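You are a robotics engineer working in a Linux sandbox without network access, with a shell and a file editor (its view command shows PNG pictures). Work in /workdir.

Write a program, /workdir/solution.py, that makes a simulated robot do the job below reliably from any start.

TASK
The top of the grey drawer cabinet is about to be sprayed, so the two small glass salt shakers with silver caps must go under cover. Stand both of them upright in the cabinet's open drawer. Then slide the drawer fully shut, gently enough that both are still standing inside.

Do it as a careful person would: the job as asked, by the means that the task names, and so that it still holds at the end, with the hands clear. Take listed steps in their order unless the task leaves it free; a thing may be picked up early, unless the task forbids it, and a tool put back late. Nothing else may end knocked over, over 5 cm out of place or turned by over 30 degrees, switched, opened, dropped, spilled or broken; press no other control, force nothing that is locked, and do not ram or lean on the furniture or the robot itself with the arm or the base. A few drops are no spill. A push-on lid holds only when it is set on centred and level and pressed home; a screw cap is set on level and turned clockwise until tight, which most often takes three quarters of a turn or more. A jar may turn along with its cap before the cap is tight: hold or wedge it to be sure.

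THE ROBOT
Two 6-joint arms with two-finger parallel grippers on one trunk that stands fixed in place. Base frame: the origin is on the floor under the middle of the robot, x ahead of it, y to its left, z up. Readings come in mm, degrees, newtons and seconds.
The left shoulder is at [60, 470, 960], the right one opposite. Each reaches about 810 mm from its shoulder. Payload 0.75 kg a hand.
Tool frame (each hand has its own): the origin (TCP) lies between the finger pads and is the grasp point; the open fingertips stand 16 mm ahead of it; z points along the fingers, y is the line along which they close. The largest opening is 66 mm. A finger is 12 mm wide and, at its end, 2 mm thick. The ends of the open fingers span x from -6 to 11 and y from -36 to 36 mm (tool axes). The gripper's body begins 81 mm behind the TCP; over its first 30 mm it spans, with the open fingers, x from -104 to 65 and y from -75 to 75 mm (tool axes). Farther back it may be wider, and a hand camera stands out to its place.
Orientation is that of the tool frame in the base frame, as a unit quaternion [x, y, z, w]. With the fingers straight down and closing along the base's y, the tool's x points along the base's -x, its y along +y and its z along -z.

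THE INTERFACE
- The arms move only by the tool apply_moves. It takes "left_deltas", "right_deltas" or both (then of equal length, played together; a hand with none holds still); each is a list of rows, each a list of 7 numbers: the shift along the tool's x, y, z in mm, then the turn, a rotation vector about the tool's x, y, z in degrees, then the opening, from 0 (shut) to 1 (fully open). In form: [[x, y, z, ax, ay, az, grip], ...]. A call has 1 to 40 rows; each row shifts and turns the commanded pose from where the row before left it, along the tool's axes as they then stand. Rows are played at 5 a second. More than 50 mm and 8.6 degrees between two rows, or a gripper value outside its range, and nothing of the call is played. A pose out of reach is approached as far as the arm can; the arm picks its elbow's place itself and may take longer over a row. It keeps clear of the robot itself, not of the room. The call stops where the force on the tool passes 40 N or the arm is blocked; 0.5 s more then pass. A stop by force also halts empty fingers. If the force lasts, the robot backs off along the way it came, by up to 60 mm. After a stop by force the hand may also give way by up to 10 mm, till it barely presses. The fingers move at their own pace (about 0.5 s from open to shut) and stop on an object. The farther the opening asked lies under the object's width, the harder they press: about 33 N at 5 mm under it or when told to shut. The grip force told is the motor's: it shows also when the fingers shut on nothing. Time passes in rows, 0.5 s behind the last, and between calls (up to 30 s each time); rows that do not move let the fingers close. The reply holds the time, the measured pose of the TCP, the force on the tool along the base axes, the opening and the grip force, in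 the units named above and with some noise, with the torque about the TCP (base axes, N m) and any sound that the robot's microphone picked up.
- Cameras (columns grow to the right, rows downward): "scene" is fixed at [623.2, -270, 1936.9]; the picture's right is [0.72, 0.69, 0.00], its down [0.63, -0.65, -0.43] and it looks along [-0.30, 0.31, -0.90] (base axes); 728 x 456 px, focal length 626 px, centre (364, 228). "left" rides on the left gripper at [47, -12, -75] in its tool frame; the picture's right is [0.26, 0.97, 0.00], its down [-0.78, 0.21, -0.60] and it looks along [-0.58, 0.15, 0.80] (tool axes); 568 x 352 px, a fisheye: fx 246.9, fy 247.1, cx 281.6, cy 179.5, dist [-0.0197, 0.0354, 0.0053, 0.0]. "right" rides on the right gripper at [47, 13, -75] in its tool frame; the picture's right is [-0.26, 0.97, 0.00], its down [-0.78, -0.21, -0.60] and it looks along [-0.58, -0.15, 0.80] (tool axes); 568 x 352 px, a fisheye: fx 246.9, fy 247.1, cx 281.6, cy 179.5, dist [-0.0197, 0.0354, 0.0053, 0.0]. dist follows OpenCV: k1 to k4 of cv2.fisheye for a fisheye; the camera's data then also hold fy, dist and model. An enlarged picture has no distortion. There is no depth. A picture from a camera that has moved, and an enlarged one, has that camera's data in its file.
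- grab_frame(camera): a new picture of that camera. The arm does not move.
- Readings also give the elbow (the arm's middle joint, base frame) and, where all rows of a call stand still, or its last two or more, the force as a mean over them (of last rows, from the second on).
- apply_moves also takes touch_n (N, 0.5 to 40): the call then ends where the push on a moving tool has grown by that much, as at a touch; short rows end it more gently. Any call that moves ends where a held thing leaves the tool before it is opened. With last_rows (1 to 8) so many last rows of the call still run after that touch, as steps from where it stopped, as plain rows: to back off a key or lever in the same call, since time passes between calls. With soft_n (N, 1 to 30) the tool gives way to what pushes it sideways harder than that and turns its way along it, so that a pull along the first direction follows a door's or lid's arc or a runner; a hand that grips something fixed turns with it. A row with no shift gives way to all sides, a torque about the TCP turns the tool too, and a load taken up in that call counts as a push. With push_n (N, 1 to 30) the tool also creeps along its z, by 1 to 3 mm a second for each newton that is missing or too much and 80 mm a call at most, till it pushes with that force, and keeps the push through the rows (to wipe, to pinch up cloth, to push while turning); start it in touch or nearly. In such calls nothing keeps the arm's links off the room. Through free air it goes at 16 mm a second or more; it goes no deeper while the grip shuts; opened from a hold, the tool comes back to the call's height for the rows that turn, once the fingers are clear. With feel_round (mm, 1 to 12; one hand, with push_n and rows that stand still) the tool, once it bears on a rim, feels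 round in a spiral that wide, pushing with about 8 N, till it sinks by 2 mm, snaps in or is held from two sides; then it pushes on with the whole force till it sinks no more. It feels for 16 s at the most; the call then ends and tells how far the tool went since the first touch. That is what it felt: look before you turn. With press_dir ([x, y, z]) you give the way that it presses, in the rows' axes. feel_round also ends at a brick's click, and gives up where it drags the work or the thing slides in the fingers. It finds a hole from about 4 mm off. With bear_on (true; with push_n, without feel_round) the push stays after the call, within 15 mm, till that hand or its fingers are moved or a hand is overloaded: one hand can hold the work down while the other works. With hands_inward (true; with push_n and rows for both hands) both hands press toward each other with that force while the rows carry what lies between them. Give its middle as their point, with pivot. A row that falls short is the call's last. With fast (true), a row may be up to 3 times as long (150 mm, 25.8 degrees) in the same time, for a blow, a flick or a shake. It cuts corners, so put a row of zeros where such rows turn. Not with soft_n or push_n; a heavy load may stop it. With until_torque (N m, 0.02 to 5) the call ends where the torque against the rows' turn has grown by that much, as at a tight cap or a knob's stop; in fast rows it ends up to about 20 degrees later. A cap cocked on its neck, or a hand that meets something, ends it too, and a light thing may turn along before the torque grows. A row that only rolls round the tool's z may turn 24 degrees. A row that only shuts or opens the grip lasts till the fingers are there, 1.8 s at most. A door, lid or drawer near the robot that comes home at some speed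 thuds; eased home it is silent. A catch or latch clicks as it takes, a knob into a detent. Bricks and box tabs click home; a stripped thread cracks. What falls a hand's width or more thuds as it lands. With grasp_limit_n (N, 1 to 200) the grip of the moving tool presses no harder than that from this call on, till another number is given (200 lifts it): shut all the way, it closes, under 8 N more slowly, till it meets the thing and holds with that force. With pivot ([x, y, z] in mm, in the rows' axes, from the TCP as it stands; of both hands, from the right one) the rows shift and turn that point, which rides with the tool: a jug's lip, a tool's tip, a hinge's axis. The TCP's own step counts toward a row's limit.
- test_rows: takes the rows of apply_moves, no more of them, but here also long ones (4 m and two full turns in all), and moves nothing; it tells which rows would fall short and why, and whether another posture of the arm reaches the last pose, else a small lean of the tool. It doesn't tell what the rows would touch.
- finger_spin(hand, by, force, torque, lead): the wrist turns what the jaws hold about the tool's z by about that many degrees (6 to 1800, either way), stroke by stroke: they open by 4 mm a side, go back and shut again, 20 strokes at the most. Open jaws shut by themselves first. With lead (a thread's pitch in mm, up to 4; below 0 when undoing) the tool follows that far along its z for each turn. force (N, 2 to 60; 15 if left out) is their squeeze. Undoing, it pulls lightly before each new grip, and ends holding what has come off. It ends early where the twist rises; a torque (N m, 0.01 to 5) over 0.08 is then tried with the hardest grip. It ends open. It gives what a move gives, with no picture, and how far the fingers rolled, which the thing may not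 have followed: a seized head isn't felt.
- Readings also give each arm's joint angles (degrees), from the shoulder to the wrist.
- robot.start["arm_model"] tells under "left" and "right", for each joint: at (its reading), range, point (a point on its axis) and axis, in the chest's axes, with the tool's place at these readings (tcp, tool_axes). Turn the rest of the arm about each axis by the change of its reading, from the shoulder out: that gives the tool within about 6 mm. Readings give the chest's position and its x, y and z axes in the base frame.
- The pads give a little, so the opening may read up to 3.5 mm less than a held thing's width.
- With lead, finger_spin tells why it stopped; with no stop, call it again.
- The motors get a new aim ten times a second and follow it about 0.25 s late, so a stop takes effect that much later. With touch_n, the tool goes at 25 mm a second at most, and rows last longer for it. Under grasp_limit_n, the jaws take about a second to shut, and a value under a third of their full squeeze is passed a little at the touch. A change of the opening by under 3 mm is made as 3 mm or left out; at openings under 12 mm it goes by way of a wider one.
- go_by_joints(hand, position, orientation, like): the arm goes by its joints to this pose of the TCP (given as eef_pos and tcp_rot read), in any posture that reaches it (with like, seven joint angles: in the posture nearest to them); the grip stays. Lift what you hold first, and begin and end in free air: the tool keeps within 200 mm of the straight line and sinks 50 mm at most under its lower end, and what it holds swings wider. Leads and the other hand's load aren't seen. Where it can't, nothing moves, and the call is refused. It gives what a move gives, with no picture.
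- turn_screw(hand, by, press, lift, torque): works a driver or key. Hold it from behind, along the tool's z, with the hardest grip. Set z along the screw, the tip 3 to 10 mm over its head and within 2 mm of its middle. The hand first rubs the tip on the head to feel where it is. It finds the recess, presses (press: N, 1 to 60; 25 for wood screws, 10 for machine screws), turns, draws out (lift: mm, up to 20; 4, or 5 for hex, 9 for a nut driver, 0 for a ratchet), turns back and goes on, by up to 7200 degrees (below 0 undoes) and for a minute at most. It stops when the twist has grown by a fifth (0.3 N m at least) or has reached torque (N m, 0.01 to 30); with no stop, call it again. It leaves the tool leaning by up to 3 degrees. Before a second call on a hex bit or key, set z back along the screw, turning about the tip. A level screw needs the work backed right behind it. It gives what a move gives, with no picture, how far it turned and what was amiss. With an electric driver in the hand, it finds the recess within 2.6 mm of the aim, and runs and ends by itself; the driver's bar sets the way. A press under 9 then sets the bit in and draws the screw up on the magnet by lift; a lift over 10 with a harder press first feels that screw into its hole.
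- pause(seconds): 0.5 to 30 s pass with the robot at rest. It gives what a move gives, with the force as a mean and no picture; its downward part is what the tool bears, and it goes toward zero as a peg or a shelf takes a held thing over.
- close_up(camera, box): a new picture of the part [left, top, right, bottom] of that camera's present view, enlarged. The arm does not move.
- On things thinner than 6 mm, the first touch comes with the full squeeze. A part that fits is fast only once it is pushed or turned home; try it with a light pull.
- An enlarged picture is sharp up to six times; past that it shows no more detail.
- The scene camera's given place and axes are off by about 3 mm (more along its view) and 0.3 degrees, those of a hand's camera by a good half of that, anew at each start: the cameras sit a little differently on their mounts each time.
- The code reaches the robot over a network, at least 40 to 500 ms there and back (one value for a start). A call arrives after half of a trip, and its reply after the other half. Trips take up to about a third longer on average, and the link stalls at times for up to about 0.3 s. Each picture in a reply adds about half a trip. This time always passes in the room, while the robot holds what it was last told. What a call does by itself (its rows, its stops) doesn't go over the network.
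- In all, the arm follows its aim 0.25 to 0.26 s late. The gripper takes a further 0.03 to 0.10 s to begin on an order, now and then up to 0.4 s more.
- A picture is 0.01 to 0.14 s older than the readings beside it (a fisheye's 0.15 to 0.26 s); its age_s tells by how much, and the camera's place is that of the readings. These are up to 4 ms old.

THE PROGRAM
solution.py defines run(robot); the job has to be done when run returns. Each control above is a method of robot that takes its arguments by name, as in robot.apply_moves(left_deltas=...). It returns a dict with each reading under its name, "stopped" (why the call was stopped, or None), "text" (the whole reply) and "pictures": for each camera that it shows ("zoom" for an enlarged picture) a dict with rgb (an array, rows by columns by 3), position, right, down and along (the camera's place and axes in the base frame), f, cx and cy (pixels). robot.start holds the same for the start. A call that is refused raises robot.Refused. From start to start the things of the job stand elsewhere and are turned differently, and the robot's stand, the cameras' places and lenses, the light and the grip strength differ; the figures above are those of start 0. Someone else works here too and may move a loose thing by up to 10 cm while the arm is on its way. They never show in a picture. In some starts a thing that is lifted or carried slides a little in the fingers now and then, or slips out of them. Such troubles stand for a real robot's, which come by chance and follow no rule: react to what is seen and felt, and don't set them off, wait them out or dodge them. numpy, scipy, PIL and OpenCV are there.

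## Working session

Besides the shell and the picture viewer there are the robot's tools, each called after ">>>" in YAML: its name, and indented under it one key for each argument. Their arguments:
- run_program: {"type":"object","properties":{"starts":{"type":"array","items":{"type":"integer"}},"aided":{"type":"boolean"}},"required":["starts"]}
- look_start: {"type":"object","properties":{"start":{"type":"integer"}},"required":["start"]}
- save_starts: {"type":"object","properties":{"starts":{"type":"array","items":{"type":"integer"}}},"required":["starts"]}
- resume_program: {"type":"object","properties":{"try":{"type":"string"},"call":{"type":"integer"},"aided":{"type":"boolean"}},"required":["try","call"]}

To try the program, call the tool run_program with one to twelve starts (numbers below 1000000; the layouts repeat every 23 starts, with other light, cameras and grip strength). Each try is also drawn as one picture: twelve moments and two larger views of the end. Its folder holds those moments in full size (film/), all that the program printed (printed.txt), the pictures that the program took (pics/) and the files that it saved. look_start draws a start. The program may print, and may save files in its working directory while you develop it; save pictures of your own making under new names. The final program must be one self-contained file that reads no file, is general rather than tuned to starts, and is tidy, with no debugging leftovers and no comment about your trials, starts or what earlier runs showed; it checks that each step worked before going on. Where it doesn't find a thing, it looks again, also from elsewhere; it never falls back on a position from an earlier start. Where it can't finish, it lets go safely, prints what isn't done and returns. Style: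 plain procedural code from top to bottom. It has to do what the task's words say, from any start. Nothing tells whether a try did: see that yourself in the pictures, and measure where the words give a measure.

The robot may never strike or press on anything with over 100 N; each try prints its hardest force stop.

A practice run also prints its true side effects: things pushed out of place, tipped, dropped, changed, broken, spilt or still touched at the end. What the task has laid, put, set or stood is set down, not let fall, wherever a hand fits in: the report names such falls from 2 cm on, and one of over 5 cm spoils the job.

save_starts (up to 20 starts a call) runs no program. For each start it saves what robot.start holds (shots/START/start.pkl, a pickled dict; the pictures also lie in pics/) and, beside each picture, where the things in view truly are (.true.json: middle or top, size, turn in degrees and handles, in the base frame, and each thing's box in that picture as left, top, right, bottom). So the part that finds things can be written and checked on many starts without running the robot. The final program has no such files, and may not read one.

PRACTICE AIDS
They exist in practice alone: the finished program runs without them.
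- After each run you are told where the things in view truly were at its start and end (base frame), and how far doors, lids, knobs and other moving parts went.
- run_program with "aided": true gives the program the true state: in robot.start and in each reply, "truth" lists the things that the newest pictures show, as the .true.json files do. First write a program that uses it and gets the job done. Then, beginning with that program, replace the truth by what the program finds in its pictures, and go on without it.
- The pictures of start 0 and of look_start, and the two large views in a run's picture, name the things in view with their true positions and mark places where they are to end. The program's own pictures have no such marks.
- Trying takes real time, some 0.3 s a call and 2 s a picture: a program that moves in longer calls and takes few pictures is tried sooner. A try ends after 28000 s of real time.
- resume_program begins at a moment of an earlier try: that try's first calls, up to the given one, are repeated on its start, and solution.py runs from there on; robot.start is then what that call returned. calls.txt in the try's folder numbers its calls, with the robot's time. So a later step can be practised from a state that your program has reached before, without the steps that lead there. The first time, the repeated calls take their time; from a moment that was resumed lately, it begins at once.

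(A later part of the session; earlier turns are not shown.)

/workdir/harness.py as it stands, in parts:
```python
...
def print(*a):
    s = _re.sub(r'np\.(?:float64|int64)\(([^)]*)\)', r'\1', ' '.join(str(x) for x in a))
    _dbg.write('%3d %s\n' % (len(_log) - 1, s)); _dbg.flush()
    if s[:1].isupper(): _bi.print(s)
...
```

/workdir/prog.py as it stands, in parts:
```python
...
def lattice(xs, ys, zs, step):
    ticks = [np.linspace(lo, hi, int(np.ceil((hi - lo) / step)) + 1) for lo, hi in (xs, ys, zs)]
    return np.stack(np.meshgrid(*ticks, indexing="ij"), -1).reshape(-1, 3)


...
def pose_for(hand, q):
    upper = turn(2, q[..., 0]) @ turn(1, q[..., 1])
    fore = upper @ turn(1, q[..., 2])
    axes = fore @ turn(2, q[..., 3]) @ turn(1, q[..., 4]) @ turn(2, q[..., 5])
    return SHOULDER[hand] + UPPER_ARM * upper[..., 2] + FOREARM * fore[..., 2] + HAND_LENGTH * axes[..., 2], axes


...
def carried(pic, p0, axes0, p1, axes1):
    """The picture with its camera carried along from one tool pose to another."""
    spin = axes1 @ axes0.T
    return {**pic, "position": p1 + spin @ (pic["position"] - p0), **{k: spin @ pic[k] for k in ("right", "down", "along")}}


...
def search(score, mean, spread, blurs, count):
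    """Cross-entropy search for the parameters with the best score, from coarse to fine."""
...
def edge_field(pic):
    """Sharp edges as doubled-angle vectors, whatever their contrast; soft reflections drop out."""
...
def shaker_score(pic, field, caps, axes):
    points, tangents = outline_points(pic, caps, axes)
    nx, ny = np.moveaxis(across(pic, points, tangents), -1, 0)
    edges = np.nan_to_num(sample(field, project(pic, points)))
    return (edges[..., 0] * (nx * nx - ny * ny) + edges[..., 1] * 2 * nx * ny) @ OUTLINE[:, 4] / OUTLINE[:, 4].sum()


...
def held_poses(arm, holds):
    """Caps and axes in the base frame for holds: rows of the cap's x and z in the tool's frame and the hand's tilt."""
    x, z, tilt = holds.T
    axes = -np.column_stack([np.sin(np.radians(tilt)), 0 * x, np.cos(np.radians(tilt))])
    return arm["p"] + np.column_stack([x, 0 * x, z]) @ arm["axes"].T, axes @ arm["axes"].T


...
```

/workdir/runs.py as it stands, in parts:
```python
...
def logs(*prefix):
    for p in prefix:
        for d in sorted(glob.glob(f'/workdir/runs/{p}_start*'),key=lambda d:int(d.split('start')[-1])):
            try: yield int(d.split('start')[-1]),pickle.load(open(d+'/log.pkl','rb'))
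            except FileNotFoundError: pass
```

```bash
cd /workdir; cat src/2_vision.py
```

```text
# Pictures

def project(pic, points):
    q = (points - pic["position"]) @ np.array([pic["right"], pic["down"], pic["along"]]).T
    if pic.get("model") == "fisheye":
        r = np.hypot(q[..., 0], q[..., 1]) + 1e-9
        t = np.arctan2(r, q[..., 2])
        scale = t * np.polyval([*pic["dist"][::-1], 1], t * t) / r
    else:
        scale = 1 / np.maximum(q[..., 2], 1)
    return q[..., :2] * scale[..., None] * [pic["f"], pic.get("fy", pic["f"])] + [pic["cx"], pic["cy"]]


def across(pic, points, tangents):
    return unit(project(pic, points + tangents) - project(pic, points))[..., ::-1] * [1, -1]


def sample(image, uv):
    return cv2.remap(image, np.ascontiguousarray(uv, np.float32), None, cv2.INTER_LINEAR, borderValue=(np.nan,) * 4)


def carried(pic, p0, axes0, p1, axes1):
    """The picture with its camera carried along from one tool pose to another."""
    spin = axes1 @ axes0.T
    return {**pic, "position": p1 + spin @ (pic["position"] - p0), **{k: spin @ pic[k] for k in ("right", "down", "along")}}


def box_round(pic, points):
    uv, size = project(pic, points), np.array(pic["rgb"].shape[1::-1])
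    low = np.clip(uv.min(0), 0, size - 40)
    return [int(v) for v in (*low, *np.clip(uv.max(0), low + 40, size))]


def scene_close_up(robot, points):
    return robot.close_up(camera="scene", box=box_round(robot.start["pictures"]["scene"], points))["pictures"]["zoom"]


def hand_close_up(robot, arm, points):
    pic = robot.close_up(camera=arm["hand"], box=box_round(arm["eye"], (points - arm["p"]) @ arm["axes"]))["pictures"]["zoom"]
    return carried(pic, *pose_for(arm["hand"], arm["q"]), arm["p"], arm["axes"])


def search(score, mean, spread, blurs, count):
    """Cross-entropy search for the parameters with the best score, from coarse to fine."""
    rng = np.random.default_rng(0)
    cov = np.diag(np.square(spread))
    for i, blur in enumerate(blurs):
        trials = rng.multivariate_normal(mean, cov, max(int(count * 0.72**i), 300))
        trials[0] = mean
        scores = score(trials, blur)
        elite = trials[np.argsort(-scores)[:max(len(trials) // 40, 18)]]
        mean, cov = elite.mean(0), 1.5 * np.cov(elite.T) + np.diag(np.square(spread)) * 1e-4
    return scores.max(), mean


# Seeing the cabinet; its pose is x, y, yaw and how far the drawer is out

def cabinet_marks():
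    """Rows of: point, direction to the brighter or bluer side, kind, weight, whether it slides with the drawer."""
    lines = [((0, -330, TOP_Z), (0, 330, TOP_Z), (1, 0, 0), STEP_UP, 14, 1, 0),
             ((PLATE_FACE, -96, PLATE_Z), (PLATE_FACE, 96, PLATE_Z), (1, 0, 0), BLUE_EDGE, 10, 1, 1),
             ((16.5, -96, PLATE_Z), (16.5, 96, PLATE_Z), (-1, 0, 0), BLUE_EDGE, 10, 0.5, 1),
             ((-33, -52, HANDLE_Z), (-33, 52, HANDLE_Z), (1, 0, 0), THIN_BAR, 13, 0.5, 1)]
    for s in (-1, 1):
        lines += [((5, s * 104.3, PLATE_Z), (14, s * 104.3, PLATE_Z), (0, -s, 0), BLUE_EDGE, 3, 1, 1),
                  ((32, s * 92.7, RIM_Z), (182, s * 92.7, RIM_Z), (0, 1, 0), THIN_BAR, 8, 1, 1),
                  ((-19, s * 67, HANDLE_Z), (-7, s * 67, HANDLE_Z), (0, 1, 0), THIN_BAR, 4, 0.5, 1),
                  ((12, s * TOP_HALF_WIDTH, TOP_Z), (212, s * TOP_HALF_WIDTH, TOP_Z), (0, -s, 0), STEP_UP, 25, 1, 0),
                  ((-33, s * 167, HANDLE_Z), (-33, s * 271, HANDLE_Z), (1, 0, 0), THIN_BAR, 13, 0.5, 0)]
    return np.array([[*p, *side, kind, weight, slides] for p0, p1, side, kind, step, weight, slides in lines
                     for p in np.linspace(p0, p1, int(np.linalg.norm(np.subtract(p1, p0)) / step) + 1)])


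MARKS = cabinet_marks()


def mark_places(cabs):
    local = MARKS[:, :3] - cabs[:, 3, None, None] * MARKS[:, 8:] * [1, 0, 0]
    return local @ turn(2, -cabs[:, 2]) + (cabs[:, :3] * [1, 1, 0])[:, None], MARKS[:, 3:6] @ turn(2, -cabs[0, 2])


def shades(pic, blur):
    rgb = np.log(pic["rgb"].astype(np.float32) + 12)
    return [np.where(pic.get("hidden", False), np.nan, cv2.GaussianBlur(layer, (0, 0), blur))
            for layer in (rgb.mean(2), 3 * (rgb[..., 2] - rgb[..., 0]))]


def cabinet_score(pic, layers, points, sides, blur):
    uv = project(pic, points)
    step = across(pic, points[0], np.cross(sides, UP))
    step *= np.sign(((project(pic, points[0] + sides) - uv[0]) * step).sum(1, keepdims=True)) * (1 + 1.3 * blur)
    total = 0
    for kind in (STEP_UP, THIN_BAR, BLUE_EDGE):
        m, layer = MARKS[:, 6] == kind, layers[kind == BLUE_EDGE]
        high, low = sample(layer, uv[:, m] + step[m]), sample(layer, uv[:, m] - step[m])
        if kind == THIN_BAR:
            high, low = sample(layer, uv[:, m]), np.maximum(high, low)
        d = np.maximum(np.nan_to_num(high - low), -0.05)
        total = total + d / (np.abs(d) + (0.15 if kind == THIN_BAR else 0.4)) @ MARKS[m, 7]
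    return total / MARKS[:, 7].sum()


def fit_cabinet(pic):
    """Sweep the space in front of the robot for the cabinet and refine the best few guesses."""
    def score(cabs, blur):
        return cabinet_score(pic, shades(pic, blur), *mark_places(cabs), blur)

    places, guesses, fits, tried = lattice((250, 750), (-550, 550), (0, 0), 13), [], [], []
    for yaw in range(-90, 91, 3):
        cabs = np.column_stack([places + yaw * UP, np.full(len(places), 200)])
        scores = score(cabs, 3.5)
        guesses += [(scores[i], cabs[i]) for i in np.argsort(-scores)[:10]]
    for _, cab in sorted(guesses, key=lambda guess: -guess[0]):
        if len(tried) < 14 and all(np.linalg.norm(cab - other) > 30 for other in tried):
            tried.append(cab)
            fits.append(search(score, cab, [10, 10, 3, 12], (2.5, 2, 1.5, 1, 1, 0.8, 0.8, 0.8), 1200))
    return max(fits, key=lambda fit: fit[0])


def add_view(robot, arm):
    """Keep a picture from the hand, with the fingers and the lens's rim masked."""
    pic = robot.grab_frame(camera=arm["hand"])["pictures"][arm["hand"]]
    rows, columns = np.indices(pic["rgb"].shape[:2])
    hidden = (np.hypot(columns - pic["cx"], rows - pic["cy"]) > 275).astype(np.uint8)
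    for side in (-1, 1):
        cv2.fillConvexPoly(hidden, cv2.convexHull(project(arm["eye"], finger(side, arm["width"])).astype(np.int32)), 1)
    arm["views"].append(({**pic, "hidden": cv2.dilate(hidden, np.ones((9, 9))) > 0}, arm["q"]))


def fit_errors(arm, cab, spread, blurs):
    """Find the arm's errors at which all its pictures agree with the cabinet."""
    points, sides = mark_places(cab[None])

    def score(errors, blur):
        total = -0.002 * np.square(errors / ERROR_SPREAD).sum(1)
        for pic, q in arm["views"]:
            p, axes = pose_for(arm["hand"], q)
            true_p, true_axes = true_pose(arm, q, errors)
            total += cabinet_score(pic, shades(pic, blur), (points - true_p[:, None]) @ true_axes @ axes.T + p, sides, blur)
        return total / len(arm["views"])

    best, arm["errors"] = search(score, arm["errors"], spread, [*blurs, *[0.8] * 8], 3000)
    arm["p"], arm["axes"] = true_pose(arm, arm["q"], arm["errors"])
    return best


# Seeing a shaker; its pose is the middle of the cap and the axis from foot to cap

def shaker_outline():
    """Rows of: height, radius, angle from the side that faces the camera, whether it runs lengthwise, weight."""
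    rows = [[SHAKER_HEIGHT, 7.85, a, 0, 1] for a in range(0, 360, 30)]
    rows += [[64.3, 15.6, a, 0, 0.8] for a in range(0, 360, 18)]
    rows += [[53.3, 15.6, a, 0, 1] for a in range(-80, 81, 16)]
    rows += [[0, 19.2, a, 0, 0.5] for a in range(-84, 85, 14)]
    rows += [[z, 20.85 - z / 9, a, 1, 0.5] for z in range(10, 47, 6) for a in (-86, 86)]
    rows += [[z, 15.6, a, 1, 0.5] for z in (56, 61) for a in (-86, 86)]
    return np.array(rows, float)


OUTLINE = shaker_outline()


def edge_field(pic):
    """Sharp edges as doubled-angle vectors, whatever their contrast; soft reflections drop out."""
    rgb = np.log(pic["rgb"].astype(np.float32) + 20)
    grey = rgb.mean(2, keepdims=True)
    layers = np.dstack([grey, 0.7 * cv2.GaussianBlur(rgb - grey, (0, 0), 0.8)])
    sharp = cv2.GaussianBlur(layers, (0, 0), 1.0) - cv2.GaussianBlur(layers, (0, 0), 4.0)
    gx, gy = cv2.Sobel(sharp, -1, 1, 0), cv2.Sobel(sharp, -1, 0, 1)
    energy = (gx * gx + gy * gy).sum(2)
    grain = max(np.median(energy[grey[..., 0] <= max(np.log(262), grey.min())]), 1e-4)
    scale = 0.5 * energy + cv2.GaussianBlur(energy, (0, 0), 3) + 4 * grain
    return np.dstack([(gx * gx - gy * gy).sum(2), 2 * (gx * gy).sum(2)]) / scale[..., None]


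def outline_points(pic, caps, axes):
    height, radius, angle, lengthwise, _ = OUTLINE.T[:, :, None]
    side = unit(np.cross(axes, pic["position"] - caps))[:, None]
    axes = np.broadcast_to(axes, caps.shape)[:, None]
    front = np.cross(side, axes)
    c, s = np.cos(np.radians(angle)), np.sin(np.radians(angle))
    points = caps[:, None] + (height - CAP_HEIGHT) * axes + radius * (c * front + s * side)
    return points, np.where(lengthwise, axes, c * side - s * front)


def shaker_score(pic, field, caps, axes):
    points, tangents = outline_points(pic, caps, axes)
    nx, ny = np.moveaxis(across(pic, points, tangents), -1, 0)
    edges = np.nan_to_num(sample(field, project(pic, points)))
    return (edges[..., 0] * (nx * nx - ny * ny) + edges[..., 1] * 2 * nx * ny) @ OUTLINE[:, 4] / OUTLINE[:, 4].sum()


def fit_shaker(pic, field, cap, axis, spread, blur):
    """Refine a shaker's pose; the spread is across the view, along the view and in degrees of lean."""
    ray = unit(cap - pic["position"])
    side = unit(np.cross(axis, ray))
    shifts, leans = np.array([side, np.cross(ray, side), ray]), np.radians([side, np.cross(axis, side)])

    def score(x, blur):
        return shaker_score(pic, cv2.GaussianBlur(field, (0, 0), blur), cap + x[:, :3] @ shifts, unit(axis + x[:, 3:] @ leans))

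    best, x = search(score, np.zeros(5), np.take(spread, [0, 0, 1, 2, 2]), np.geomspace(blur, 0.9, 9), 1500)
    return best, cap + x[:3] @ shifts, unit(axis + x[3:] @ leans)


def distinct(fits):
    kept = []
    for fit in sorted(fits, key=lambda fit: -fit[0]):
        if all(np.linalg.norm(fit[1] - other[1]) > 28 for other in kept):
            kept.append(fit)
    return kept


def sweep_shakers(pic, caps, axis, spread, tries=4):
    """The distinct fits, each as (score, cap, axis) and best first, that start from these places for the cap."""
    field, uv = edge_field(pic), project(pic, caps)
    caps = caps[((uv > 0) & (uv < pic["rgb"].shape[1::-1])).all(1)]
    if not len(caps):
        return []
    blur = max(1.0, 1.1 * pic["f"] / np.median(np.linalg.norm(caps - pic["position"], axis=1)))
    soft = cv2.GaussianBlur(field, (0, 0), blur)
    scores = np.concatenate([shaker_score(pic, soft, caps[i:i + 4000], axis) for i in range(0, len(caps), 4000)])
    fits = []
    for _ in range(tries):
        cap = caps[np.argmax(scores)]
        fits.append(fit_shaker(pic, field, cap, axis, spread, blur))
        scores[np.linalg.norm(caps - cap, axis=1) < 12] = -1
    return distinct(fits)
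```

```bash
cd /workdir; cat src/3_plan.py
```

```text
# Planning

def finger(side, opening):
    return np.array([[x, side * (opening / 2 + y), 16 - depth] for depth in range(0, 81, 8) for t in [min(1, depth / 64)]
                     for x in (-4 - 25 * t, 8 + 21 * t) for y in (0, 2 + 21 * t)])


def hand_outline(hand, opening):
    """Points on the fingers, the rail, the hand camera and the housing, in the tool's frame."""
    y = -12 if hand == "left" else 13
    return np.vstack([finger(-1, opening), finger(1, opening), lattice((-18, 22), (-77, 77), (-79, -79), 20),
                      lattice((28, 28), (-35, 35), (-200, -110), 18),
                      lattice((43, 65), (y - 13, y + 13), (-92, -70), 26), lattice((-112, -60), (-25, 25), (-137, -92), 45)])


def cabinet_gap(cab, points):
    """The least distance of points, given in the cabinet's frame, from its body and from the drawer's walls."""
    a = -cab[3]
    boxes = [((0, -TOP_HALF_WIDTH, 0), (TOP_DEPTH, TOP_HALF_WIDTH, TOP_Z)), ((a + 2, -104, 0), (a + 17, 104, PLATE_Z)),
             ((a + 17, -95, 0), (a + 27, 95, RIM_Z)), ((a + 17, 88, 0), (0, 95, RIM_Z)), ((a + 17, -95, 0), (0, -88, RIM_Z))]
    outside = [np.maximum(low - points, points - high) for low, high in np.array(boxes)]
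    return np.min([(np.linalg.norm(np.maximum(d, 0), axis=-1) + np.minimum(d.max(-1), 0)).min(-1) for d in outside], 0)


def shaker_gap(points, feet):
    gap = np.full(points.shape[:-2], 99.0)
    for foot in feet:
        side = np.maximum(np.linalg.norm((points - foot)[..., :2], axis=-1) - 18, 0)
        gap = np.minimum(gap, np.hypot(side, np.maximum(points[..., 2] - foot[2] - SHAKER_HEIGHT, 0)).min(-1))
    return gap


def best_pick(hand, foot, others, tilt):
    """The room that the hand has at a standing shaker, and the heading that gives it. The arm comes nearly straight."""
    grasp, choices = foot + GRIP_HEIGHT * UP, []
    for off in (0, -12, 12, -24, 24):
        heading = bearing(foot - SHOULDER[hand]) + off
        axes = tool_axes(heading, tilt)
        reach = ease(hand, grasp + np.array([0 * UP, 25 * UP, -100 * axes[:, 2]]), axes).min()
        points = np.vstack([(hand_outline(hand, OPEN) - back * UP) @ axes.T + grasp for back in (0, 30)])
        choices.append((min(reach, shaker_gap(points, others), 22) - 0.12 * abs(off), heading))
    return max(choices)


def best_place(hand, cab, spots, others, tilt):
    """The most room that hand and shaker can have at one of the spots in the drawer, with that spot and the heading."""
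    feet, outline, best = to_base(cab, spots), hand_outline(hand, RELEASE), (-99, None, 0)
    free = np.min([-20 - spots[:, 0], spots[:, 0] + cab[3] - 47, 68 - np.abs(spots[:, 1])], 0)
    for other in others:
        free = np.minimum(free, np.linalg.norm((feet - other)[:, :2], axis=1) - 40)
    for off in range(-90, 91, 10):
        points = outline @ tool_axes(off, tilt).T + GRIP_HEIGHT * UP + spots[:, None]
        reach = np.min([ease(hand, feet + z * UP, tool_axes(cab[2] + off, tilt)) for z in (GRIP_HEIGHT, 225)], 0)
        gap = np.min([free, cabinet_gap(cab, points), shaker_gap(points, [to_cabinet(cab, o) for o in others])], 0)
        room = np.minimum(np.minimum(gap, reach), 22) + 0.02 * np.minimum(reach, 35) + 0.03 * gap
        if room.max() > best[0]:
            best = (room.max(), feet[room.argmax()], cab[2] + off)
    return best


def drawer_spots(cab):
    return lattice((60 - cab[3], -42), (-45, 45), (FLOOR_Z, FLOOR_Z), 10)


def best_job(cab, foot, others, spots):
    jobs = [{"room": -99}]
    for hand in SHOULDER:
        picks = [(tilt, *best_pick(hand, foot, others, tilt)) for tilt in range(15, 56, 5)]
        for tilt, pick_room, heading in [pick for pick in picks if pick[1] > 2][:4]:
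            place_room, goal, goal_heading = best_place(hand, cab, spots, others, tilt)
            jobs.append({"room": min(pick_room, place_room) + 0.1 * (pick_room + place_room) - 0.03 * tilt, "hand": hand,
                         "foot": foot, "others": others, "tilt": tilt, "heading": heading, "goal": goal,
                         "goal_heading": goal_heading, "spots": spots, "dbg": (round(pick_room), round(place_room))})
    return max(jobs, key=lambda job: job["room"])


def plan(cab, standing, stored):
    """The next move. The first of two shakers goes into a far corner, chosen so that both have room."""
    spots = drawer_spots(cab)
    if len(standing) == 1:
        return best_job(cab, standing[0], stored, spots)
    choices = []
    for first, second in (standing, standing[::-1]):
        for side in (-1, 1):
            job = best_job(cab, first, [second], spots[(spots[:, 0] > -65) & (side * spots[:, 1] > 25)])
            later = best_job(cab, second, [job["goal"]], spots)["room"] if job["room"] > 0 else -99
            choices.append((min(job["room"], later) + 0.2 * (job["room"] + later), job))
    return max(choices, key=lambda choice: choice[0])[1]
```

```bash
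cd /workdir; cat src/4_job.py; cat harness.py; cat an.py; cat runs.py
```

```text
# Looking round

def find_cabinet(robot, arms):
    for heading in (0, 35, 70):
        park(robot, arms["left"], heading)
        park(robot, arms["right"], -heading)
        score, cab = fit_cabinet(robot.grab_frame(camera="scene")["pictures"]["scene"])
        print("cabinet", round(score, 2), cab.round(1))  # dbg
        if score > 0.3:
            return cab
    return None


def stands_seen(robot, cab, a_range, b_range, z):
    """The feet of the shakers that the scene camera sees standing in a part of the top or of the drawer."""
    pic = scene_close_up(robot, to_base(cab, lattice(np.add(a_range, (-20, 20)), np.add(b_range, (-20, 20)), (z, z + SHAKER_HEIGHT), 999)))
    fits = sweep_shakers(pic, to_base(cab, lattice(a_range, b_range, (z + CAP_HEIGHT,) * 2, 2)), UP, (1.5, 0.1, 0.1))
    print("  scene", [(round(f[0], 2), to_cabinet(cab, f[1])[:2].round().tolist()) for f in fits[:3]])  # dbg
    return [(score, (cap * [1, 1, 0] + z * UP)) for score, cap, _ in fits if score > 0.33]


def survey(robot, cab):
    """The feet of the shakers that stand on the top, and of those that stand in the drawer."""
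    on_top = [fit for b in (-225, 0, 225) for fit in stands_seen(robot, cab, (4, TOP_DEPTH), (b - 117, b + 117), TOP_Z)]
    inside = stands_seen(robot, cab, (40 - cab[3], -10), (-74, 74), FLOOR_Z)
    return [[foot for _, foot in distinct(fits)[:2]] for fits in (on_top, inside)]


def calibrate(robot, arm, cab):
    """Look at the drawer from three sides to learn how far the hand is from where the motors say."""
    middle = to_base(cab, (-65, 0, 1015))
    radial = bearing(middle - SHOULDER[arm["hand"]])
    for off, tilt in ((-35, 25), (0, 12), (35, 25)):
        heading = 0.5 * (radial + cab[2]) + off
        poses = [(middle - back * turn(2, heading)[:, 0], tool_axes(heading, tilt)) for back in range(150, 260, 20)]
        p, axes = max(poses, key=lambda pose: min(ease(arm["hand"], *pose), 12))
        if ease(arm["hand"], p, axes) > 5 and (move if arm["views"] else reach_out)(robot, arm, p, axes):
            add_view(robot, arm)
    score = fit_errors(arm, cab, ERROR_SPREAD, (4, 3, 2.5, 2, 1.5, 1.2, 1, 1)) if arm["views"] else 0
    print("calibrated", arm["hand"], len(arm["views"]), round(score, 2), arm["errors"].round(1))  # dbg
    return score > 0.15


def look_at(robot, arm, foot, radius, tries):
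    """The feet of the shakers that the hand's camera sees standing within a radius of a place."""
    wide = (-radius - 25, radius + 25)
    pic = hand_close_up(robot, arm, foot + lattice(wide, wide, (0, SHAKER_HEIGHT + 10), 40))
    caps = lattice((-radius, radius), (-radius, radius), (CAP_HEIGHT, CAP_HEIGHT), 2)
    fits = sweep_shakers(pic, foot + caps[np.linalg.norm(caps[:, :2], axis=1) <= radius], UP, (1.5, 4, 1), tries)
    print("  hand", radius, [(round(f[0], 2), (f[1] - CAP_HEIGHT * UP - foot).round(1).tolist()) for f in fits[:3]])  # dbg
    return [cap - CAP_HEIGHT * UP for score, cap, _ in fits if score > 0.28 and abs(cap[2] - CAP_HEIGHT - foot[2]) < 18]


# Moving a shaker

def approach(robot, arm, job):
    """Bring the open fingers round the cap by sight. Gives the shaker's foot, or None if things are not as planned."""
    axes, foot = tool_axes(job["heading"], job["tilt"]), job["foot"]
    set_opening(robot, arm, OPEN)
    if not reach_out(robot, arm, foot + GRIP_HEIGHT * UP - 100 * axes[:, 2], axes):
        return None
    for back in (100, 55, 25, 0, 0, 0):
        if not settle(robot, arm, foot + GRIP_HEIGHT * UP - back * axes[:, 2], axes, 1.5 + back / 20, 10):
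            return None
        if back > 50:
            known = [foot, *job["others"]]
            if any(min(np.linalg.norm(seen - k) for k in known) > 25 for seen in look_at(robot, arm, foot, 90, 4)):
                print("  stranger")  # dbg
        seen = look_at(robot, arm, foot, 20, 2)
        if not seen:
            return None
        foot = seen[0]
        miss = (foot + GRIP_HEIGHT * UP - arm["p"]) @ arm["axes"]
        if (np.abs(miss) < (3, 3.5, 3.5)).all():
            print("  at grasp", miss.round(1))  # dbg
            return foot
    return foot if (np.abs(miss) < 6).all() else None


def holding(arm):
    return 24 < arm["width"] < 42


def held_poses(arm, holds):
    """Caps and axes in the base frame for holds: rows of the cap's x and z in the tool's frame and the hand's tilt."""
    x, z, tilt = holds.T
    axes = -np.column_stack([np.sin(np.radians(tilt)), 0 * x, np.cos(np.radians(tilt))])
    return arm["p"] + np.column_stack([x, 0 * x, z]) @ arm["axes"].T, axes @ arm["axes"].T


def fit_hold(pic, arm, hold):
    field = edge_field(pic)

    def score(trials, blur):
        caps, axes = held_poses(arm, trials[:, :3])
        return shaker_score(pic, cv2.GaussianBlur(field, (0, 0), blur), caps + trials[:, 3:] * arm["axes"][:, 1], axes)

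    trials = np.pad(hold + lattice((-16, 16), (-16, 16), (-16, 16), 2) * [1, 1, 2], ((0, 0), (0, 1)))
    guess = trials[np.argmax(score(trials, 6))]
    return [search(score, start, [1, 1, 1.5, 1], np.geomspace(6, 2, 7), 600) for start in (np.append(hold, 0), guess)]


def check_hold(robot, arm, hold):
    """The hold as it was, or as it is now if the picture shows that the shaker has slid."""
    cap, axis = held_poses(arm, hold[None])
    pic = hand_close_up(robot, arm, np.vstack([cap - d * axis + lattice(*[(-24, 24)] * 2, (0, 0), 48) for d in (-8, 72)]))
    (same, near), (other, seen) = fit_hold(pic, arm, hold)
    print("  hold", round(same, 2), (near - [*hold, 0]).round(1), round(other, 2), (seen - [*hold, 0]).round(1), arm["width"])  # dbg
    return hold


def pose_to_stand(hold, foot, heading):
    axes = tool_axes(heading, hold[2])
    return foot + CAP_HEIGHT * UP - axes @ [hold[0], 0, hold[1]], axes


def lower(robot, arm, p, axes):
    """Go down in small steps until the shaker's foot meets what is under it."""
    for dz in np.arange(9, -13, -3):
        z = arm["p"][2]
        moved = move(robot, arm, p + dz * UP, axes, 3, pressing=True)
        print("  down", dz, (arm["p"] - p).round(1), arm["force"].round())  # dbg
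        if not moved or (z - arm["p"][2] < 1.2 and arm["p"][2] - p[2] - dz > 2):
            break
    return abs(arm["p"][2] - p[2]) < 14


def stow(robot, arm, cab, job):
    """Take one shaker from the top and stand it in the drawer. Gives its foot there, or None."""
    foot = approach(robot, arm, job)
    if foot is None:
        return None
    x, _, z = (foot + CAP_HEIGHT * UP - arm["p"]) @ arm["axes"]
    hold = np.array([x, z, np.degrees(np.arctan2(-arm["axes"][2, 0], -arm["axes"][2, 2]))])
    set_opening(robot, arm, 0)
    print("  width", arm["width"])  # dbg
    if not holding(arm):
        return None
    hold = check_hold(robot, arm, hold)
    heading = job["heading"]
    start, axes = arm["p"], arm["axes"]
    p, goal_axes = pose_to_stand(hold, job["goal"], job["goal_heading"])
    path = foot + np.linspace(0, 1, 30)[:, None] * (job["goal"] - foot)
    lift = 92 if any(np.linalg.norm((path - o)[:, :2], axis=1).min() < 130 for o in job["others"] if o[2] > RIM_Z) else 45
    move(robot, arm, start + 25 * UP, axes, 8)
    move(robot, arm, start + lift * UP - 0.3 * lift * turn(2, heading)[:, 0], axes, 12)
    if not holding(arm):
        return None
    hold = check_hold(robot, arm, hold)
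    move(robot, arm, p + (TOP_Z + lift - FLOOR_Z) * UP, goal_axes, 16)
    for height in (150, 105, 40, 14):
        if not holding(arm):
            return None
        hold = check_hold(robot, arm, hold)
        p, axes = pose_to_stand(hold, job["goal"], job["goal_heading"])
        if not settle(robot, arm, p + height * UP, axes, 3, 10):
            print("  not settled", (arm["p"] - p).round(1))  # dbg
        if height > 100:
            add_view(robot, arm)
            before = arm["p"]
            score = fit_errors(arm, cab, ERROR_SPREAD / 5, (2, 1.5, 1.2, 1))
            print("  refit", round(score, 2), (arm["p"] - before).round(1))  # dbg
    lower(robot, arm, p, axes)
    foot = held_poses(arm, hold[None])[0][0] - CAP_HEIGHT * UP
    set_opening(robot, arm, RELEASE)
    look_at(robot, arm, foot, 15, 2)
    move(robot, arm, arm["p"] + 40 * UP, arm["axes"], 6)
    look_at(robot, arm, foot, 15, 2)
    move(robot, arm, arm["p"] + 130 * UP, arm["axes"], 20)
    print("  stood at", to_cabinet(cab, foot).round(1), foot.round(1))  # dbg
    return foot


def withdraw(robot, arm):
    if arm["p"][2] < 1030:
        set_opening(robot, arm, max(arm["opening"], RELEASE))
        move(robot, arm, arm["p"] - (1040 - arm["p"][2]) * (arm["axes"][:, 2] - 0.3 * UP), arm["axes"], 10)
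    park(robot, arm)


# Shutting the drawer

def shut_drawer(robot, arms, cab):
    choices = []
    for hand, arm in arms.items():
        for tilt in (35, 40, 45, 50):
            for off in (0, -10, 10, -20, 20):
                axes = tool_axes(cab[2] + off, tilt)
                way = to_base(cab, [(-cab[3] - 30, 0, 960), (-cab[3] - 30, 0, 850), (0, 0, 850), (-80, 0, 960)])
                choices.append((min(ease(hand, way, axes).min(), 22) - 0.1 * abs(off) - 0.2 * abs(tilt - 40) + 4 * bool(arm["views"]), hand, off, tilt))
    _, hand, off, tilt = max(choices)
    print("push", max(choices))  # dbg
    arm, axes, inward = arms[hand], tool_axes(cab[2] + off, tilt), turn(2, cab[2])[:, 0]
    if not arm["views"]:
        calibrate(robot, arm, cab)

    def tip_at(a, z):
        return to_base(cab, (a, 0, z)) - 16 * axes[:, 2]

    set_opening(robot, arm, 14)
    face = PLATE_FACE - cab[3]
    reach_out(robot, arm, tip_at(face - 20, 950), axes)
    settle(robot, arm, tip_at(face - 20, 865), axes, 3, 12)
    settle(robot, arm, tip_at(face - 12, 843), axes, 3, 6)
    move(robot, arm, tip_at(face + 10, 843), axes, 3, pressing=True)
    move(robot, arm, tip_at(-25, 843), axes, 8, pressing=True)
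    move(robot, arm, tip_at(-14, 843), axes, 3, pressing=True)
    sliding = -arm["force"] @ inward
    for a in np.arange(-11, 26, 2.5):
        moved = move(robot, arm, tip_at(a, 843), axes, 1.5, pressing=True)
        at, push = to_cabinet(cab, arm["p"] + 16 * arm["axes"][:, 2]), -arm["force"] @ inward - sliding
        print("  push", a, at.round(1), round(push, 1), round(np.linalg.norm(arm["force"])))  # dbg
        if not moved or (push > 9 and a - at[0] > 3.5) or a - at[0] > 9:
            break
    move(robot, arm, tip_at(-45, 875), axes, 8)
    move(robot, arm, tip_at(-100, 980), axes)
    robot.grab_frame(camera=hand)  # dbg
    move(robot, arm, tip_at(-100, 1000), tool_axes(cab[2] + off, 20))  # dbg
    robot.grab_frame(camera=hand)  # dbg
    park(robot, arm)
    scene_close_up(robot, to_base(cab, lattice((-60, 30), (-290, 290), (800, 900), 999)))  # dbg


def run(robot):
    arms = {hand: new_arm(robot, hand) for hand in SHOULDER}
    cab = find_cabinet(robot, arms)
    if cab is None:
        print("Not done: the cabinet was not found.")
        return
    for _ in range(7):
        standing, stored = survey(robot, cab)
        if not standing:
            break
        job = plan(cab, standing, stored)
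        if job["room"] < 3:
            print("no room", job)
            break
        print("job", job["hand"], job["tilt"], job["dbg"], to_cabinet(cab, job["foot"])[:2].round(), to_cabinet(cab, job["goal"])[:2].round(), round(job["goal_heading"] - cab[2]))  # dbg
        arm = arms[job["hand"]]
        if not arm["views"]:
            calibrate(robot, arm, cab)
        stow(robot, arm, cab, job)
        withdraw(robot, arm)
    if len(stored) == 2:
        shut_drawer(robot, arms, cab)
    else:
        print("Not done: not both shakers stand in the drawer.")


# ---- development harness (not part of the final program) ----
import pickle as _pk, time as _tm, builtins as _bi, re as _re, sys as _sys
_run = run
_dbg = open('dbg.txt', 'w'); _log = []
np.set_printoptions(suppress=True, linewidth=200)
def print(*a):
    s = _re.sub(r'np\.(?:float64|int64)\(([^)]*)\)', r'\1', ' '.join(str(x) for x in a))
    _dbg.write('%3d %s\n' % (len(_log) - 1, s)); _dbg.flush()
    if s[:1].isupper(): _bi.print(s)
class _Rec:
    def __init__(s, robot):
        s._r = robot; s.start = robot.start; s.Refused = robot.Refused; _log.append(('start', {}, robot.start, '', None))
    def __getattr__(s, name):
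        f = getattr(s._r, name)
        def g(**kw):
            r = f(**kw)
            fr = _sys._getframe(1); names = []; st = {}
            while fr and fr.f_code.co_name != 'run':
                names.append(fr.f_code.co_name)
                for k in ('hold', 'cab'):
                    if k in fr.f_locals: st.setdefault(k, fr.f_locals[k])
                if isinstance(fr.f_locals.get('arm'), dict): st.setdefault('arm', {k: v for k, v in fr.f_locals['arm'].items() if k not in ('views', 'eye')})
                fr = fr.f_back
            _log.append((name, kw, r, '/'.join(names[::-1]), st))
            if r.get('stopped'): print('STOP', len(_log) - 1, '/'.join(names[::-1]), r['stopped'])
            for w in _re.findall(r'[^.\n]*(?:leant|thud|fell short|falls short|click)[^.\n]*', r.get('text', '')): print('NOTE', len(_log) - 1, w[:150])
            return r
        return g
def run(robot):
    try:
        _run(_Rec(robot))
    finally:
        _pk.dump(_log, open('log.pkl', 'wb'))
import sys
from dev import *; from runs import *; from prog import *
np.set_printoptions(suppress=True,linewidth=200,precision=1)
def shakers(r): return [(np.array(t['centre']),t['tilt']) for t in r.get('truth') or [] if t['name']=='salt shaker']
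if __name__=='__main__':
  for i,L in logs(*sys.argv[1:]):
    o,R,S=truth(i%23); e=o+233*R[:,0]; cab=np.array([e[0],e[1],bearing(R[:,0]),200])
    D=[l.rstrip() for l in open(glob.glob(f'runs/{sys.argv[1]}_start{i}/dbg.txt')[0])]
    print('==',i)
    known=[s for s in S]
    for k,l in enumerate(L):
        st=l[4] or {}
        for d in D:
            if int(d[:3])==k and (d[4]!=' ' or 'stranger' in d or 'not settled' in d) and not d[4:].startswith(('cabinet','push')): print('  ',d)
        if l[0] not in('close_up','grab_frame'): continue
        for c,t in shakers(l[2]):
            if abs(c[2]-936)<3 and 'check_hold' not in l[3] and min(np.linalg.norm(c-s) for s in known)>8:
                print('  ',k,'MOVED to',to_cabinet(cab,c)[:2],'in',l[3],'hand dist',round(min(np.linalg.norm(st['arm']['p']-s) for s in known)) if 'arm' in st else '', [to_cabinet(cab,s)[:2] for s in known]); known.append(c)
            if t>12: print('  ',k,'TILTED',to_cabinet(cab,c),t,l[3])
        if 'check_hold' in l[3] and shakers(l[2]):
            a=st['arm']; cap,ax=held_poses(a,st['hold'][None]); mid=cap[0]-23.5*ax[0]
            c,t=min(shakers(l[2]),key=lambda s:np.linalg.norm(s[0]-mid))
            err=to_cabinet(cab,c)-to_cabinet(st['cab'],mid)
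            if c[2]<850 and not any('check_hold' in m[3] for m in L[k+1:k+6]) or abs(err[2])>7 or t>6: print('  ',k,'held z %.0f err'%c[2],err,'tilt',t)
    print('   end',[(to_cabinet(cab,c),t) for c,t in shakers([l for l in L if 'survey' in l[3]][-1][2])])
import glob,pickle,re
def logs(*prefix):
    for p in prefix:
        for d in sorted(glob.glob(f'/workdir/runs/{p}_start*'),key=lambda d:int(d.split('start')[-1])):
            try: yield int(d.split('start')[-1]),pickle.load(open(d+'/log.pkl','rb'))
            except FileNotFoundError: pass
```

```bash
cd /workdir; for s in 4 6 7; do echo == $s; grep -E "hold|down|push|NOTE|STOP" runs/011_start$s/dbg.txt; done | cut -c1-150; ls runs/011_start4 | head -20
```

```text
== 4
 35   hold 0.31 [-0.2  0.2  1.5  1.1] 0.3 [-0.8  1.2  2.2  1. ] 31.4
 38   hold 0.27 [-1.   1.5  2.9  0.9] 0.26 [-1.4  2.3  3.4  0.7] 31.4
 40   hold 0.28 [-1.   1.9  2.9  1.7] 0.26 [-1.3  2.7  3.4  1.6] 31.4
 45   hold 0.33 [-1.1  1.3  2.9  1.5] 0.32 [-1.2  1.5  3.1  1.4] 31.4
 51   hold 0.29 [-0.3  0.2  1.   2.3] 0.25 [-1.8  3.2  2.   1.6] 31.4
 53   hold 0.33 [-0.9  1.5  3.   1.6] 0.33 [-0.9  1.5  3.   1.7] 31.4
 55   down 9 [1.3 1.8 9.8] [ -8. -15.   2.]
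 56   down 6 [-1.1 -1.2  5. ] [1. 3. 4.]
 57   down 3 [0.7 2.2 3.5] [-10. -13.   3.]
 58   down 0 [ 0.4 -0.1  0.2] [-1. -1.  5.]
 59   down -3 [ 0.4 -0.5  0.2] [ -8. -13.   5.]
 85   hold 0.28 [-0.  -1.6 -0.2  1. ] 0.28 [-0.  -1.6 -0.2  1. ] 31.9
 88   hold 0.1 [3.3 1.7 3.5 1.2] 0.35 [ 7.6 15.5 -0.3  0.8] 30.4
 90   hold 0.12 [ 1.8 -0.5 -0.6  1.6] 0.3 [ 8.2 14.7 -0.5  1.2] 30.4
 95   hold 0.12 [ 1.9  0.2 -2.8  1.2] 0.3 [ 9.  15.6 -0.1  1. ] 30.4
 98   hold 0.16 [-5.   0.6 -7.5  2.2] 0.22 [-15.4  11.1  28.8   2.7] 30.4
100   hold 0.1 [ 2.  -1.3 -1.3  1.1] 0.36 [ 8.  16.2  0.1  0.7] 30.4
102   down 9 [ 0.8  4.  15.8] [ 6.  7. 15.]
114 push (25.0, 'right', -10, 40)
124   push -11.0 [-14.5   2.9 843.8] -9.9 6
125   push -8.5 [ -9.6   3.9 843.8] 0.5 18
126   push -6.0 [ -8.7   3.5 842.8] -10.5 7
127   push -3.5 [ -6.8   3.1 842.8] -2.0 12
128   push -1.0 [ -4.3   3.2 841.7] -6.9 6
129 NOTE 129 heard: thud
129   push 1.5 [ -1.5   4.6 841.8] 4.0 19
130   push 4.0 [ -1.5   5.  841.3] -3.6 9
131   push 6.5 [ -1.5   5.5 841.2] 9.7 27
== 6
 29   hold 0.33 [ 0.7 -0.2  0.9  0. ] 0.33 [ 0.7 -0.2  0.9  0. ] 30.6
 32   hold 0.36 [ 0.7 -0.2  1.5 -0. ] 0.36 [ 1.  -0.8  1.1 -0.1] 30.6
 34   hold 0.27 [ 2.4 -0.5  1.8 -0.7] 0.27 [ 2.3 -0.5  1.8 -0.6] 30.2
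 38   hold 0.27 [2.4 0.1 1.6 0.3] 0.27 [2.4 0.1 1.6 0.3] 30.2
 41   hold 0.28 [ 3.  -0.3  1.9 -0.1] 0.28 [ 3.1 -0.4  2.1 -0.1] 30.2
 43   hold 0.32 [ 2.1 -0.5  1.8 -0.5] 0.32 [ 2.1 -0.5  1.8 -0.5] 30.2
 45   down 9 [0.1 2.5 8.1] [-8.  8.  3.]
 46   down 6 [0.1 3.  5.2] [-9.  9.  4.]
 47   down 3 [1.  1.9 3. ] [ 2. -2.  5.]
 48   down 0 [ 1.   1.9 -0.3] [ 3. -3.  5.]
 49   down -3 [ 1.   1.6 -2.1] [ 3. -4.  8.]
 50   down -6 [ 1.8  1.2 -2.1] [-2.  1.  9.]
 78   hold 0.32 [ 0.3 -0.6  1.6 -0. ] 0.32 [ 0.3 -0.6  1.6 -0. ] 31.0
 81   hold 0.12 [ 1.4 -1.1 -6.  -0.2] 0.3 [13.8 18.4 -9.2 -0.6] 29.9
 83   hold 0.09 [ 1.1  2.3 -0.5  3.2] 0.22 [ 13.6  18.1 -12.4  -0.1] 29.5
 88   hold 0.08 [ 1.5  4.9  3.5 -2.9] 0.17 [ 10.4  14.1 -32.1   0.1] 29.5
 91   hold 0.1 [ 1.   4.2 -0.5 -2.6] 0.26 [ 14.7  18.4 -10.7  -0.7] 29.5
 93   hold 0.12 [ 1.6  1.7 -3.5  0.3] 0.28 [14.7 18.9 -3.7 -0.1] 29.5
 99   down 9 [ 3.  -2.7 21.8] [ 8. -5. 30.]
111 push (20.231770108979077, 'left', 20, 40)
121   push -11.0 [-13.9  -4.2 843. ] 1.3 17
122   push -8.5 [-12.5  -4.1 842.5] -3.9 10
123   push -6.0 [ -9.   -4.1 842.6] 0.0 17
124   push -3.5 [ -6.7  -3.2 842.2] -0.1 17
125 NOTE 125 heard: thud
125   push -1.0 [ -3.6  -3.7 841.9] 2.7 20
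126   push 1.5 [ -3.7  -4.1 841.5] -0.5 15
127   push 4.0 [ -3.3  -5.3 841. ] 11.3 29
== 7
 31   hold 0.22 [ 0.9 -0.5  2.4 -0.9] 0.22 [ 1.  -0.6  2.3 -0.9] 31.7
 34   hold 0.23 [ 1.6 -1.9  1.8  0.1] 0.23 [ 1.7 -2.1  1.6  0.1] 31.7
 36   hold 0.25 [ 1.9 -2.1  1.9  0.2] 0.25 [ 1.8 -1.9  2.   0.2] 31.7
 39   hold 0.24 [ 2.8 -1.6  2.   0.3] 0.24 [ 2.8 -1.5  1.9  0.3] 31.7
 42   hold 0.22 [ 2.6 -1.5  1.9 -0.1] 0.22 [ 2.6 -1.5  2.  -0.1] 31.7
 44   hold 0.27 [ 2.1 -1.8  1.9 -0. ] 0.27 [ 2.1 -1.8  1.9 -0.1] 31.7
 46   down 9 [-0.   1.7  8.7] [3. 2. 5.]
 47   down 6 [-0.4  1.2  5.1] [1. 3. 6.]
 48   down 3 [-0.7 -0.   2.4] [2. 3. 5.]
 49   down 0 [2.2 2.  2.2] [-8. -9.  4.]
 76   hold 0.25 [-0.7 -0.4  1.4 -0.5] 0.25 [-0.7 -0.5  1.4 -0.5] 31.2
 79   hold 0.25 [-0.5 -0.5  1.5 -0.2] 0.25 [-0.4 -0.6  1.5 -0.2] 31.2
 81   hold 0.24 [ 0.9 -0.7  1.5 -0.9] 0.24 [ 1.  -0.8  1.5 -0.8] 31.2
 84   hold 0.22 [ 1.  -0.1  1.4 -1.1] 0.22 [ 1.  -0.1  1.4 -1.1] 31.2
 87   hold 0.27 [ 1.   0.2  1.3 -0.8] 0.27 [ 1.   0.1  1.2 -0.8] 31.2
 89   hold 0.33 [ 0.7 -0.5  1.7 -0.4] 0.33 [ 0.8 -0.7  1.4 -0.4] 31.2
 91   down 9 [ 0.1 -1.5  9.1] [-1. -2.  5.]
 92   down 6 [-0.6 -1.5  6.2] [-4. -6.  4.]
 93   down 3 [ 0.6 -0.6  4.4] [2. 2. 6.]
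 94   down 0 [ 0.8 -0.6  0.7] [2. 3. 6.]
 95   down -3 [ 0.6 -0.6 -0.8] [ 2.  2. 10.]
 96   down -6 [ 1.1 -0.4 -0.8] [ 1.  3. 15.]
108 push (24.0, 'right', 20, 40)
118   push -11.0 [-14.6  -2.3 832.1] -0.6 16
119   push -8.5 [-12.   -2.6 832.6] -0.3 15
120   push -6.0 [ -9.5  -2.8 832.7] -0.1 16
121   push -3.5 [ -6.3  -2.5 833.3] -0.8 14
122   push -1.0 [ -4.3  -2.4 833.5] 0.2 14
123   push 1.5 [ -2.6  -2.7 833.7] -1.9 12
124   push 4.0 [  1.5  -1.5 834.2] -0.1 16
125   push 6.5 [  3.1  -1.8 834.2] 0.3 13
126   push 9.0 [  3.   -1.3 833.6] 3.0 14
127   push 11.5 [  3.1  -1.8 833.5] 4.3 17
128   push 14.0 [  3.2  -1.8 833.5] 4.3 13
calls.txt
dbg.txt
film
film.png
log.pkl
pics
printed.txt
solution.py
```

```bash
cd /workdir; cat > t13.py <<'EOF'
import sys
from dev import *; from runs import *; from prog import *
np.set_printoptions(suppress=True,linewidth=200,precision=1)
def fit_hold2(pic, arm, hold):
    field = edge_field(pic)
    def score(trials, blur):
        caps, axes = held_poses(arm, trials[:, :3])
        fit = shaker_score(pic, cv2.GaussianBlur(field, (0, 0), blur), caps + trials[:, 3:] * arm["axes"][:, 1], axes)
        return fit - 0.003 * np.abs(trials[:, 2] - hold[2])
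    slides = lattice((-10, 10), (-8, 32), (-24, 24), 2)
    s, c = np.sin(np.radians(hold[2])), np.cos(np.radians(hold[2]))
    trials = np.append(hold, 0) + slides @ [[c, -s, 0, 0], [s, c, 0, 0], [0, 0, 1, 0]]
    scores = score(trials, 6); starts=[np.append(hold,0)]
    for _ in range(3):
        starts.append(trials[np.argmax(scores)]); scores[np.linalg.norm(trials[:, :2] - starts[-1][:2], axis=1) < 5] = -1
    return [search(score, start, [1, 1, 1.5, 1], np.geomspace(6, 2, 7), 600) for start in starts]
for i,L in logs(*sys.argv[1:]):
    for k,l in enumerate(L):
        if l[0]=='close_up' and 'check_hold' in l[3]:
            a=l[4]['arm']; hold=l[4]['hold']
            pic=carried(l[2]['pictures']['zoom'], *pose_for(a['hand'],a['q']), a['p'], a['axes'])
            F=fit_hold2(pic,a,hold)
            s, c = np.sin(np.radians(hold[2])), np.cos(np.radians(hold[2]))
            def d(f): x=f[1]-[*hold,0]; return '%.2f (%4.0f %4.0f %4.0f)'%(f[0],x[0]*c-x[1]*s,x[0]*s+x[1]*c,x[2])
            b=max(F[1:],key=lambda f:f[0])
            if b[0]>F[0][0]+0.02 or F[0][0]<0.2: print(i,k,round(hold[2]),d(F[0]),'|',*[d(f) for f in F[1:]])
EOF
time python3 t13.py 011 010; python3 an.py 011 | grep -E "==|MOVED|stranger"
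```

```text
4 88 15 0.11 (   5    2    0) | 0.35 (   3   17   -0) 0.28 (   1   22    1) 0.35 (   4   16   -0)
4 90 15 0.12 (   1    0   -0) | 0.30 (   4   17   -0) 0.30 (   4   16   -0) 0.22 (   1   22    2)
4 95 15 0.11 (   1   -4    0) | 0.29 (   4   19    0) 0.30 (   5   17   -0) 0.22 (   1   25    2)
4 98 15 0.12 (  -5    1    3) | 0.29 (   4   19    0) 0.30 (   4   18   -0) 0.20 (   0   26    3)
4 100 15 0.10 (   2   -1   -0) | 0.36 (   4   18    0) 0.36 (   4   17   -0) 0.27 (   1   22    2)
6 81 30 0.10 (  -0    3   -0) | 0.35 (  -0   27   -1) 0.35 (  -1   27   -1) 0.34 (   2   24   -2)
6 83 30 0.09 (  -2    4    1) | 0.31 (  -1   28   -0) 0.29 (   1   26   -2) 0.31 (  -1   28   -0)
6 88 30 0.08 (   5    1    0) | 0.30 (   0   27   -3) 0.30 (  -2   30   -0) 0.30 (   2   26   -3)
6 91 30 0.11 (  -2    5   -0) | 0.34 (   0   28   -5) 0.33 (  -1   29   -5) 0.35 (   1   27   -7)
6 93 30 0.12 (  -1    3   -1) | 0.33 (   0   27   -2) 0.32 (   2   26   -3) 0.32 (  -1   29   -1)
8 36 30 0.27 (  -2    2    1) | 0.29 (  -4    4    2) 0.27 (  -2    2    1) 0.24 (  -6    6    3)
8 42 30 0.24 (  -1    2    0) | 0.27 (  -4    4    2) 0.24 (  -7    6   -0) 0.24 (  -1    2   -0)
8 44 30 0.23 (  -1    2    0) | 0.29 (  -4    4    2) 0.24 (  -6    5    2) 0.23 (  -1    2    0)
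9 30 40 0.19 (  -2    1    2) | 0.19 (  -3    2    3) 0.19 (  -2    1    2) 0.16 (  -4   11   -5)
9 33 40 0.19 (   0   -0    0) | 0.16 (  -5    2    1) 0.16 (  -6    2   -0) 0.19 (   0   -0   -0)
9 43 40 0.16 (  -1   -3    5) | 0.28 (   5    5   -0) 0.26 (   4    6    0) 0.25 (   9    2   -4)
== 1
    21   stranger
   21 MOVED to [147.  55.] in stow/approach/look_at/hand_close_up hand dist 68 [array([  21., -157.]), array([218.,  73.])]
    36   stranger
== 2
== 3
    21   stranger
    67   stranger
== 4
    78   stranger
   94 MOVED to [-99.  40.] in stow/add_view hand dist 214 [array([ 60., -89.]), array([201., -84.])]
== 6
== 7
== 8
   73 MOVED to [104.  27.] in stow/approach/look_at/hand_close_up hand dist 70 [array([ 68., -20.]), array([112.,  54.])]
== 9
real	0m40.212s
user	0m38.878s
sys	0m1.444s
```

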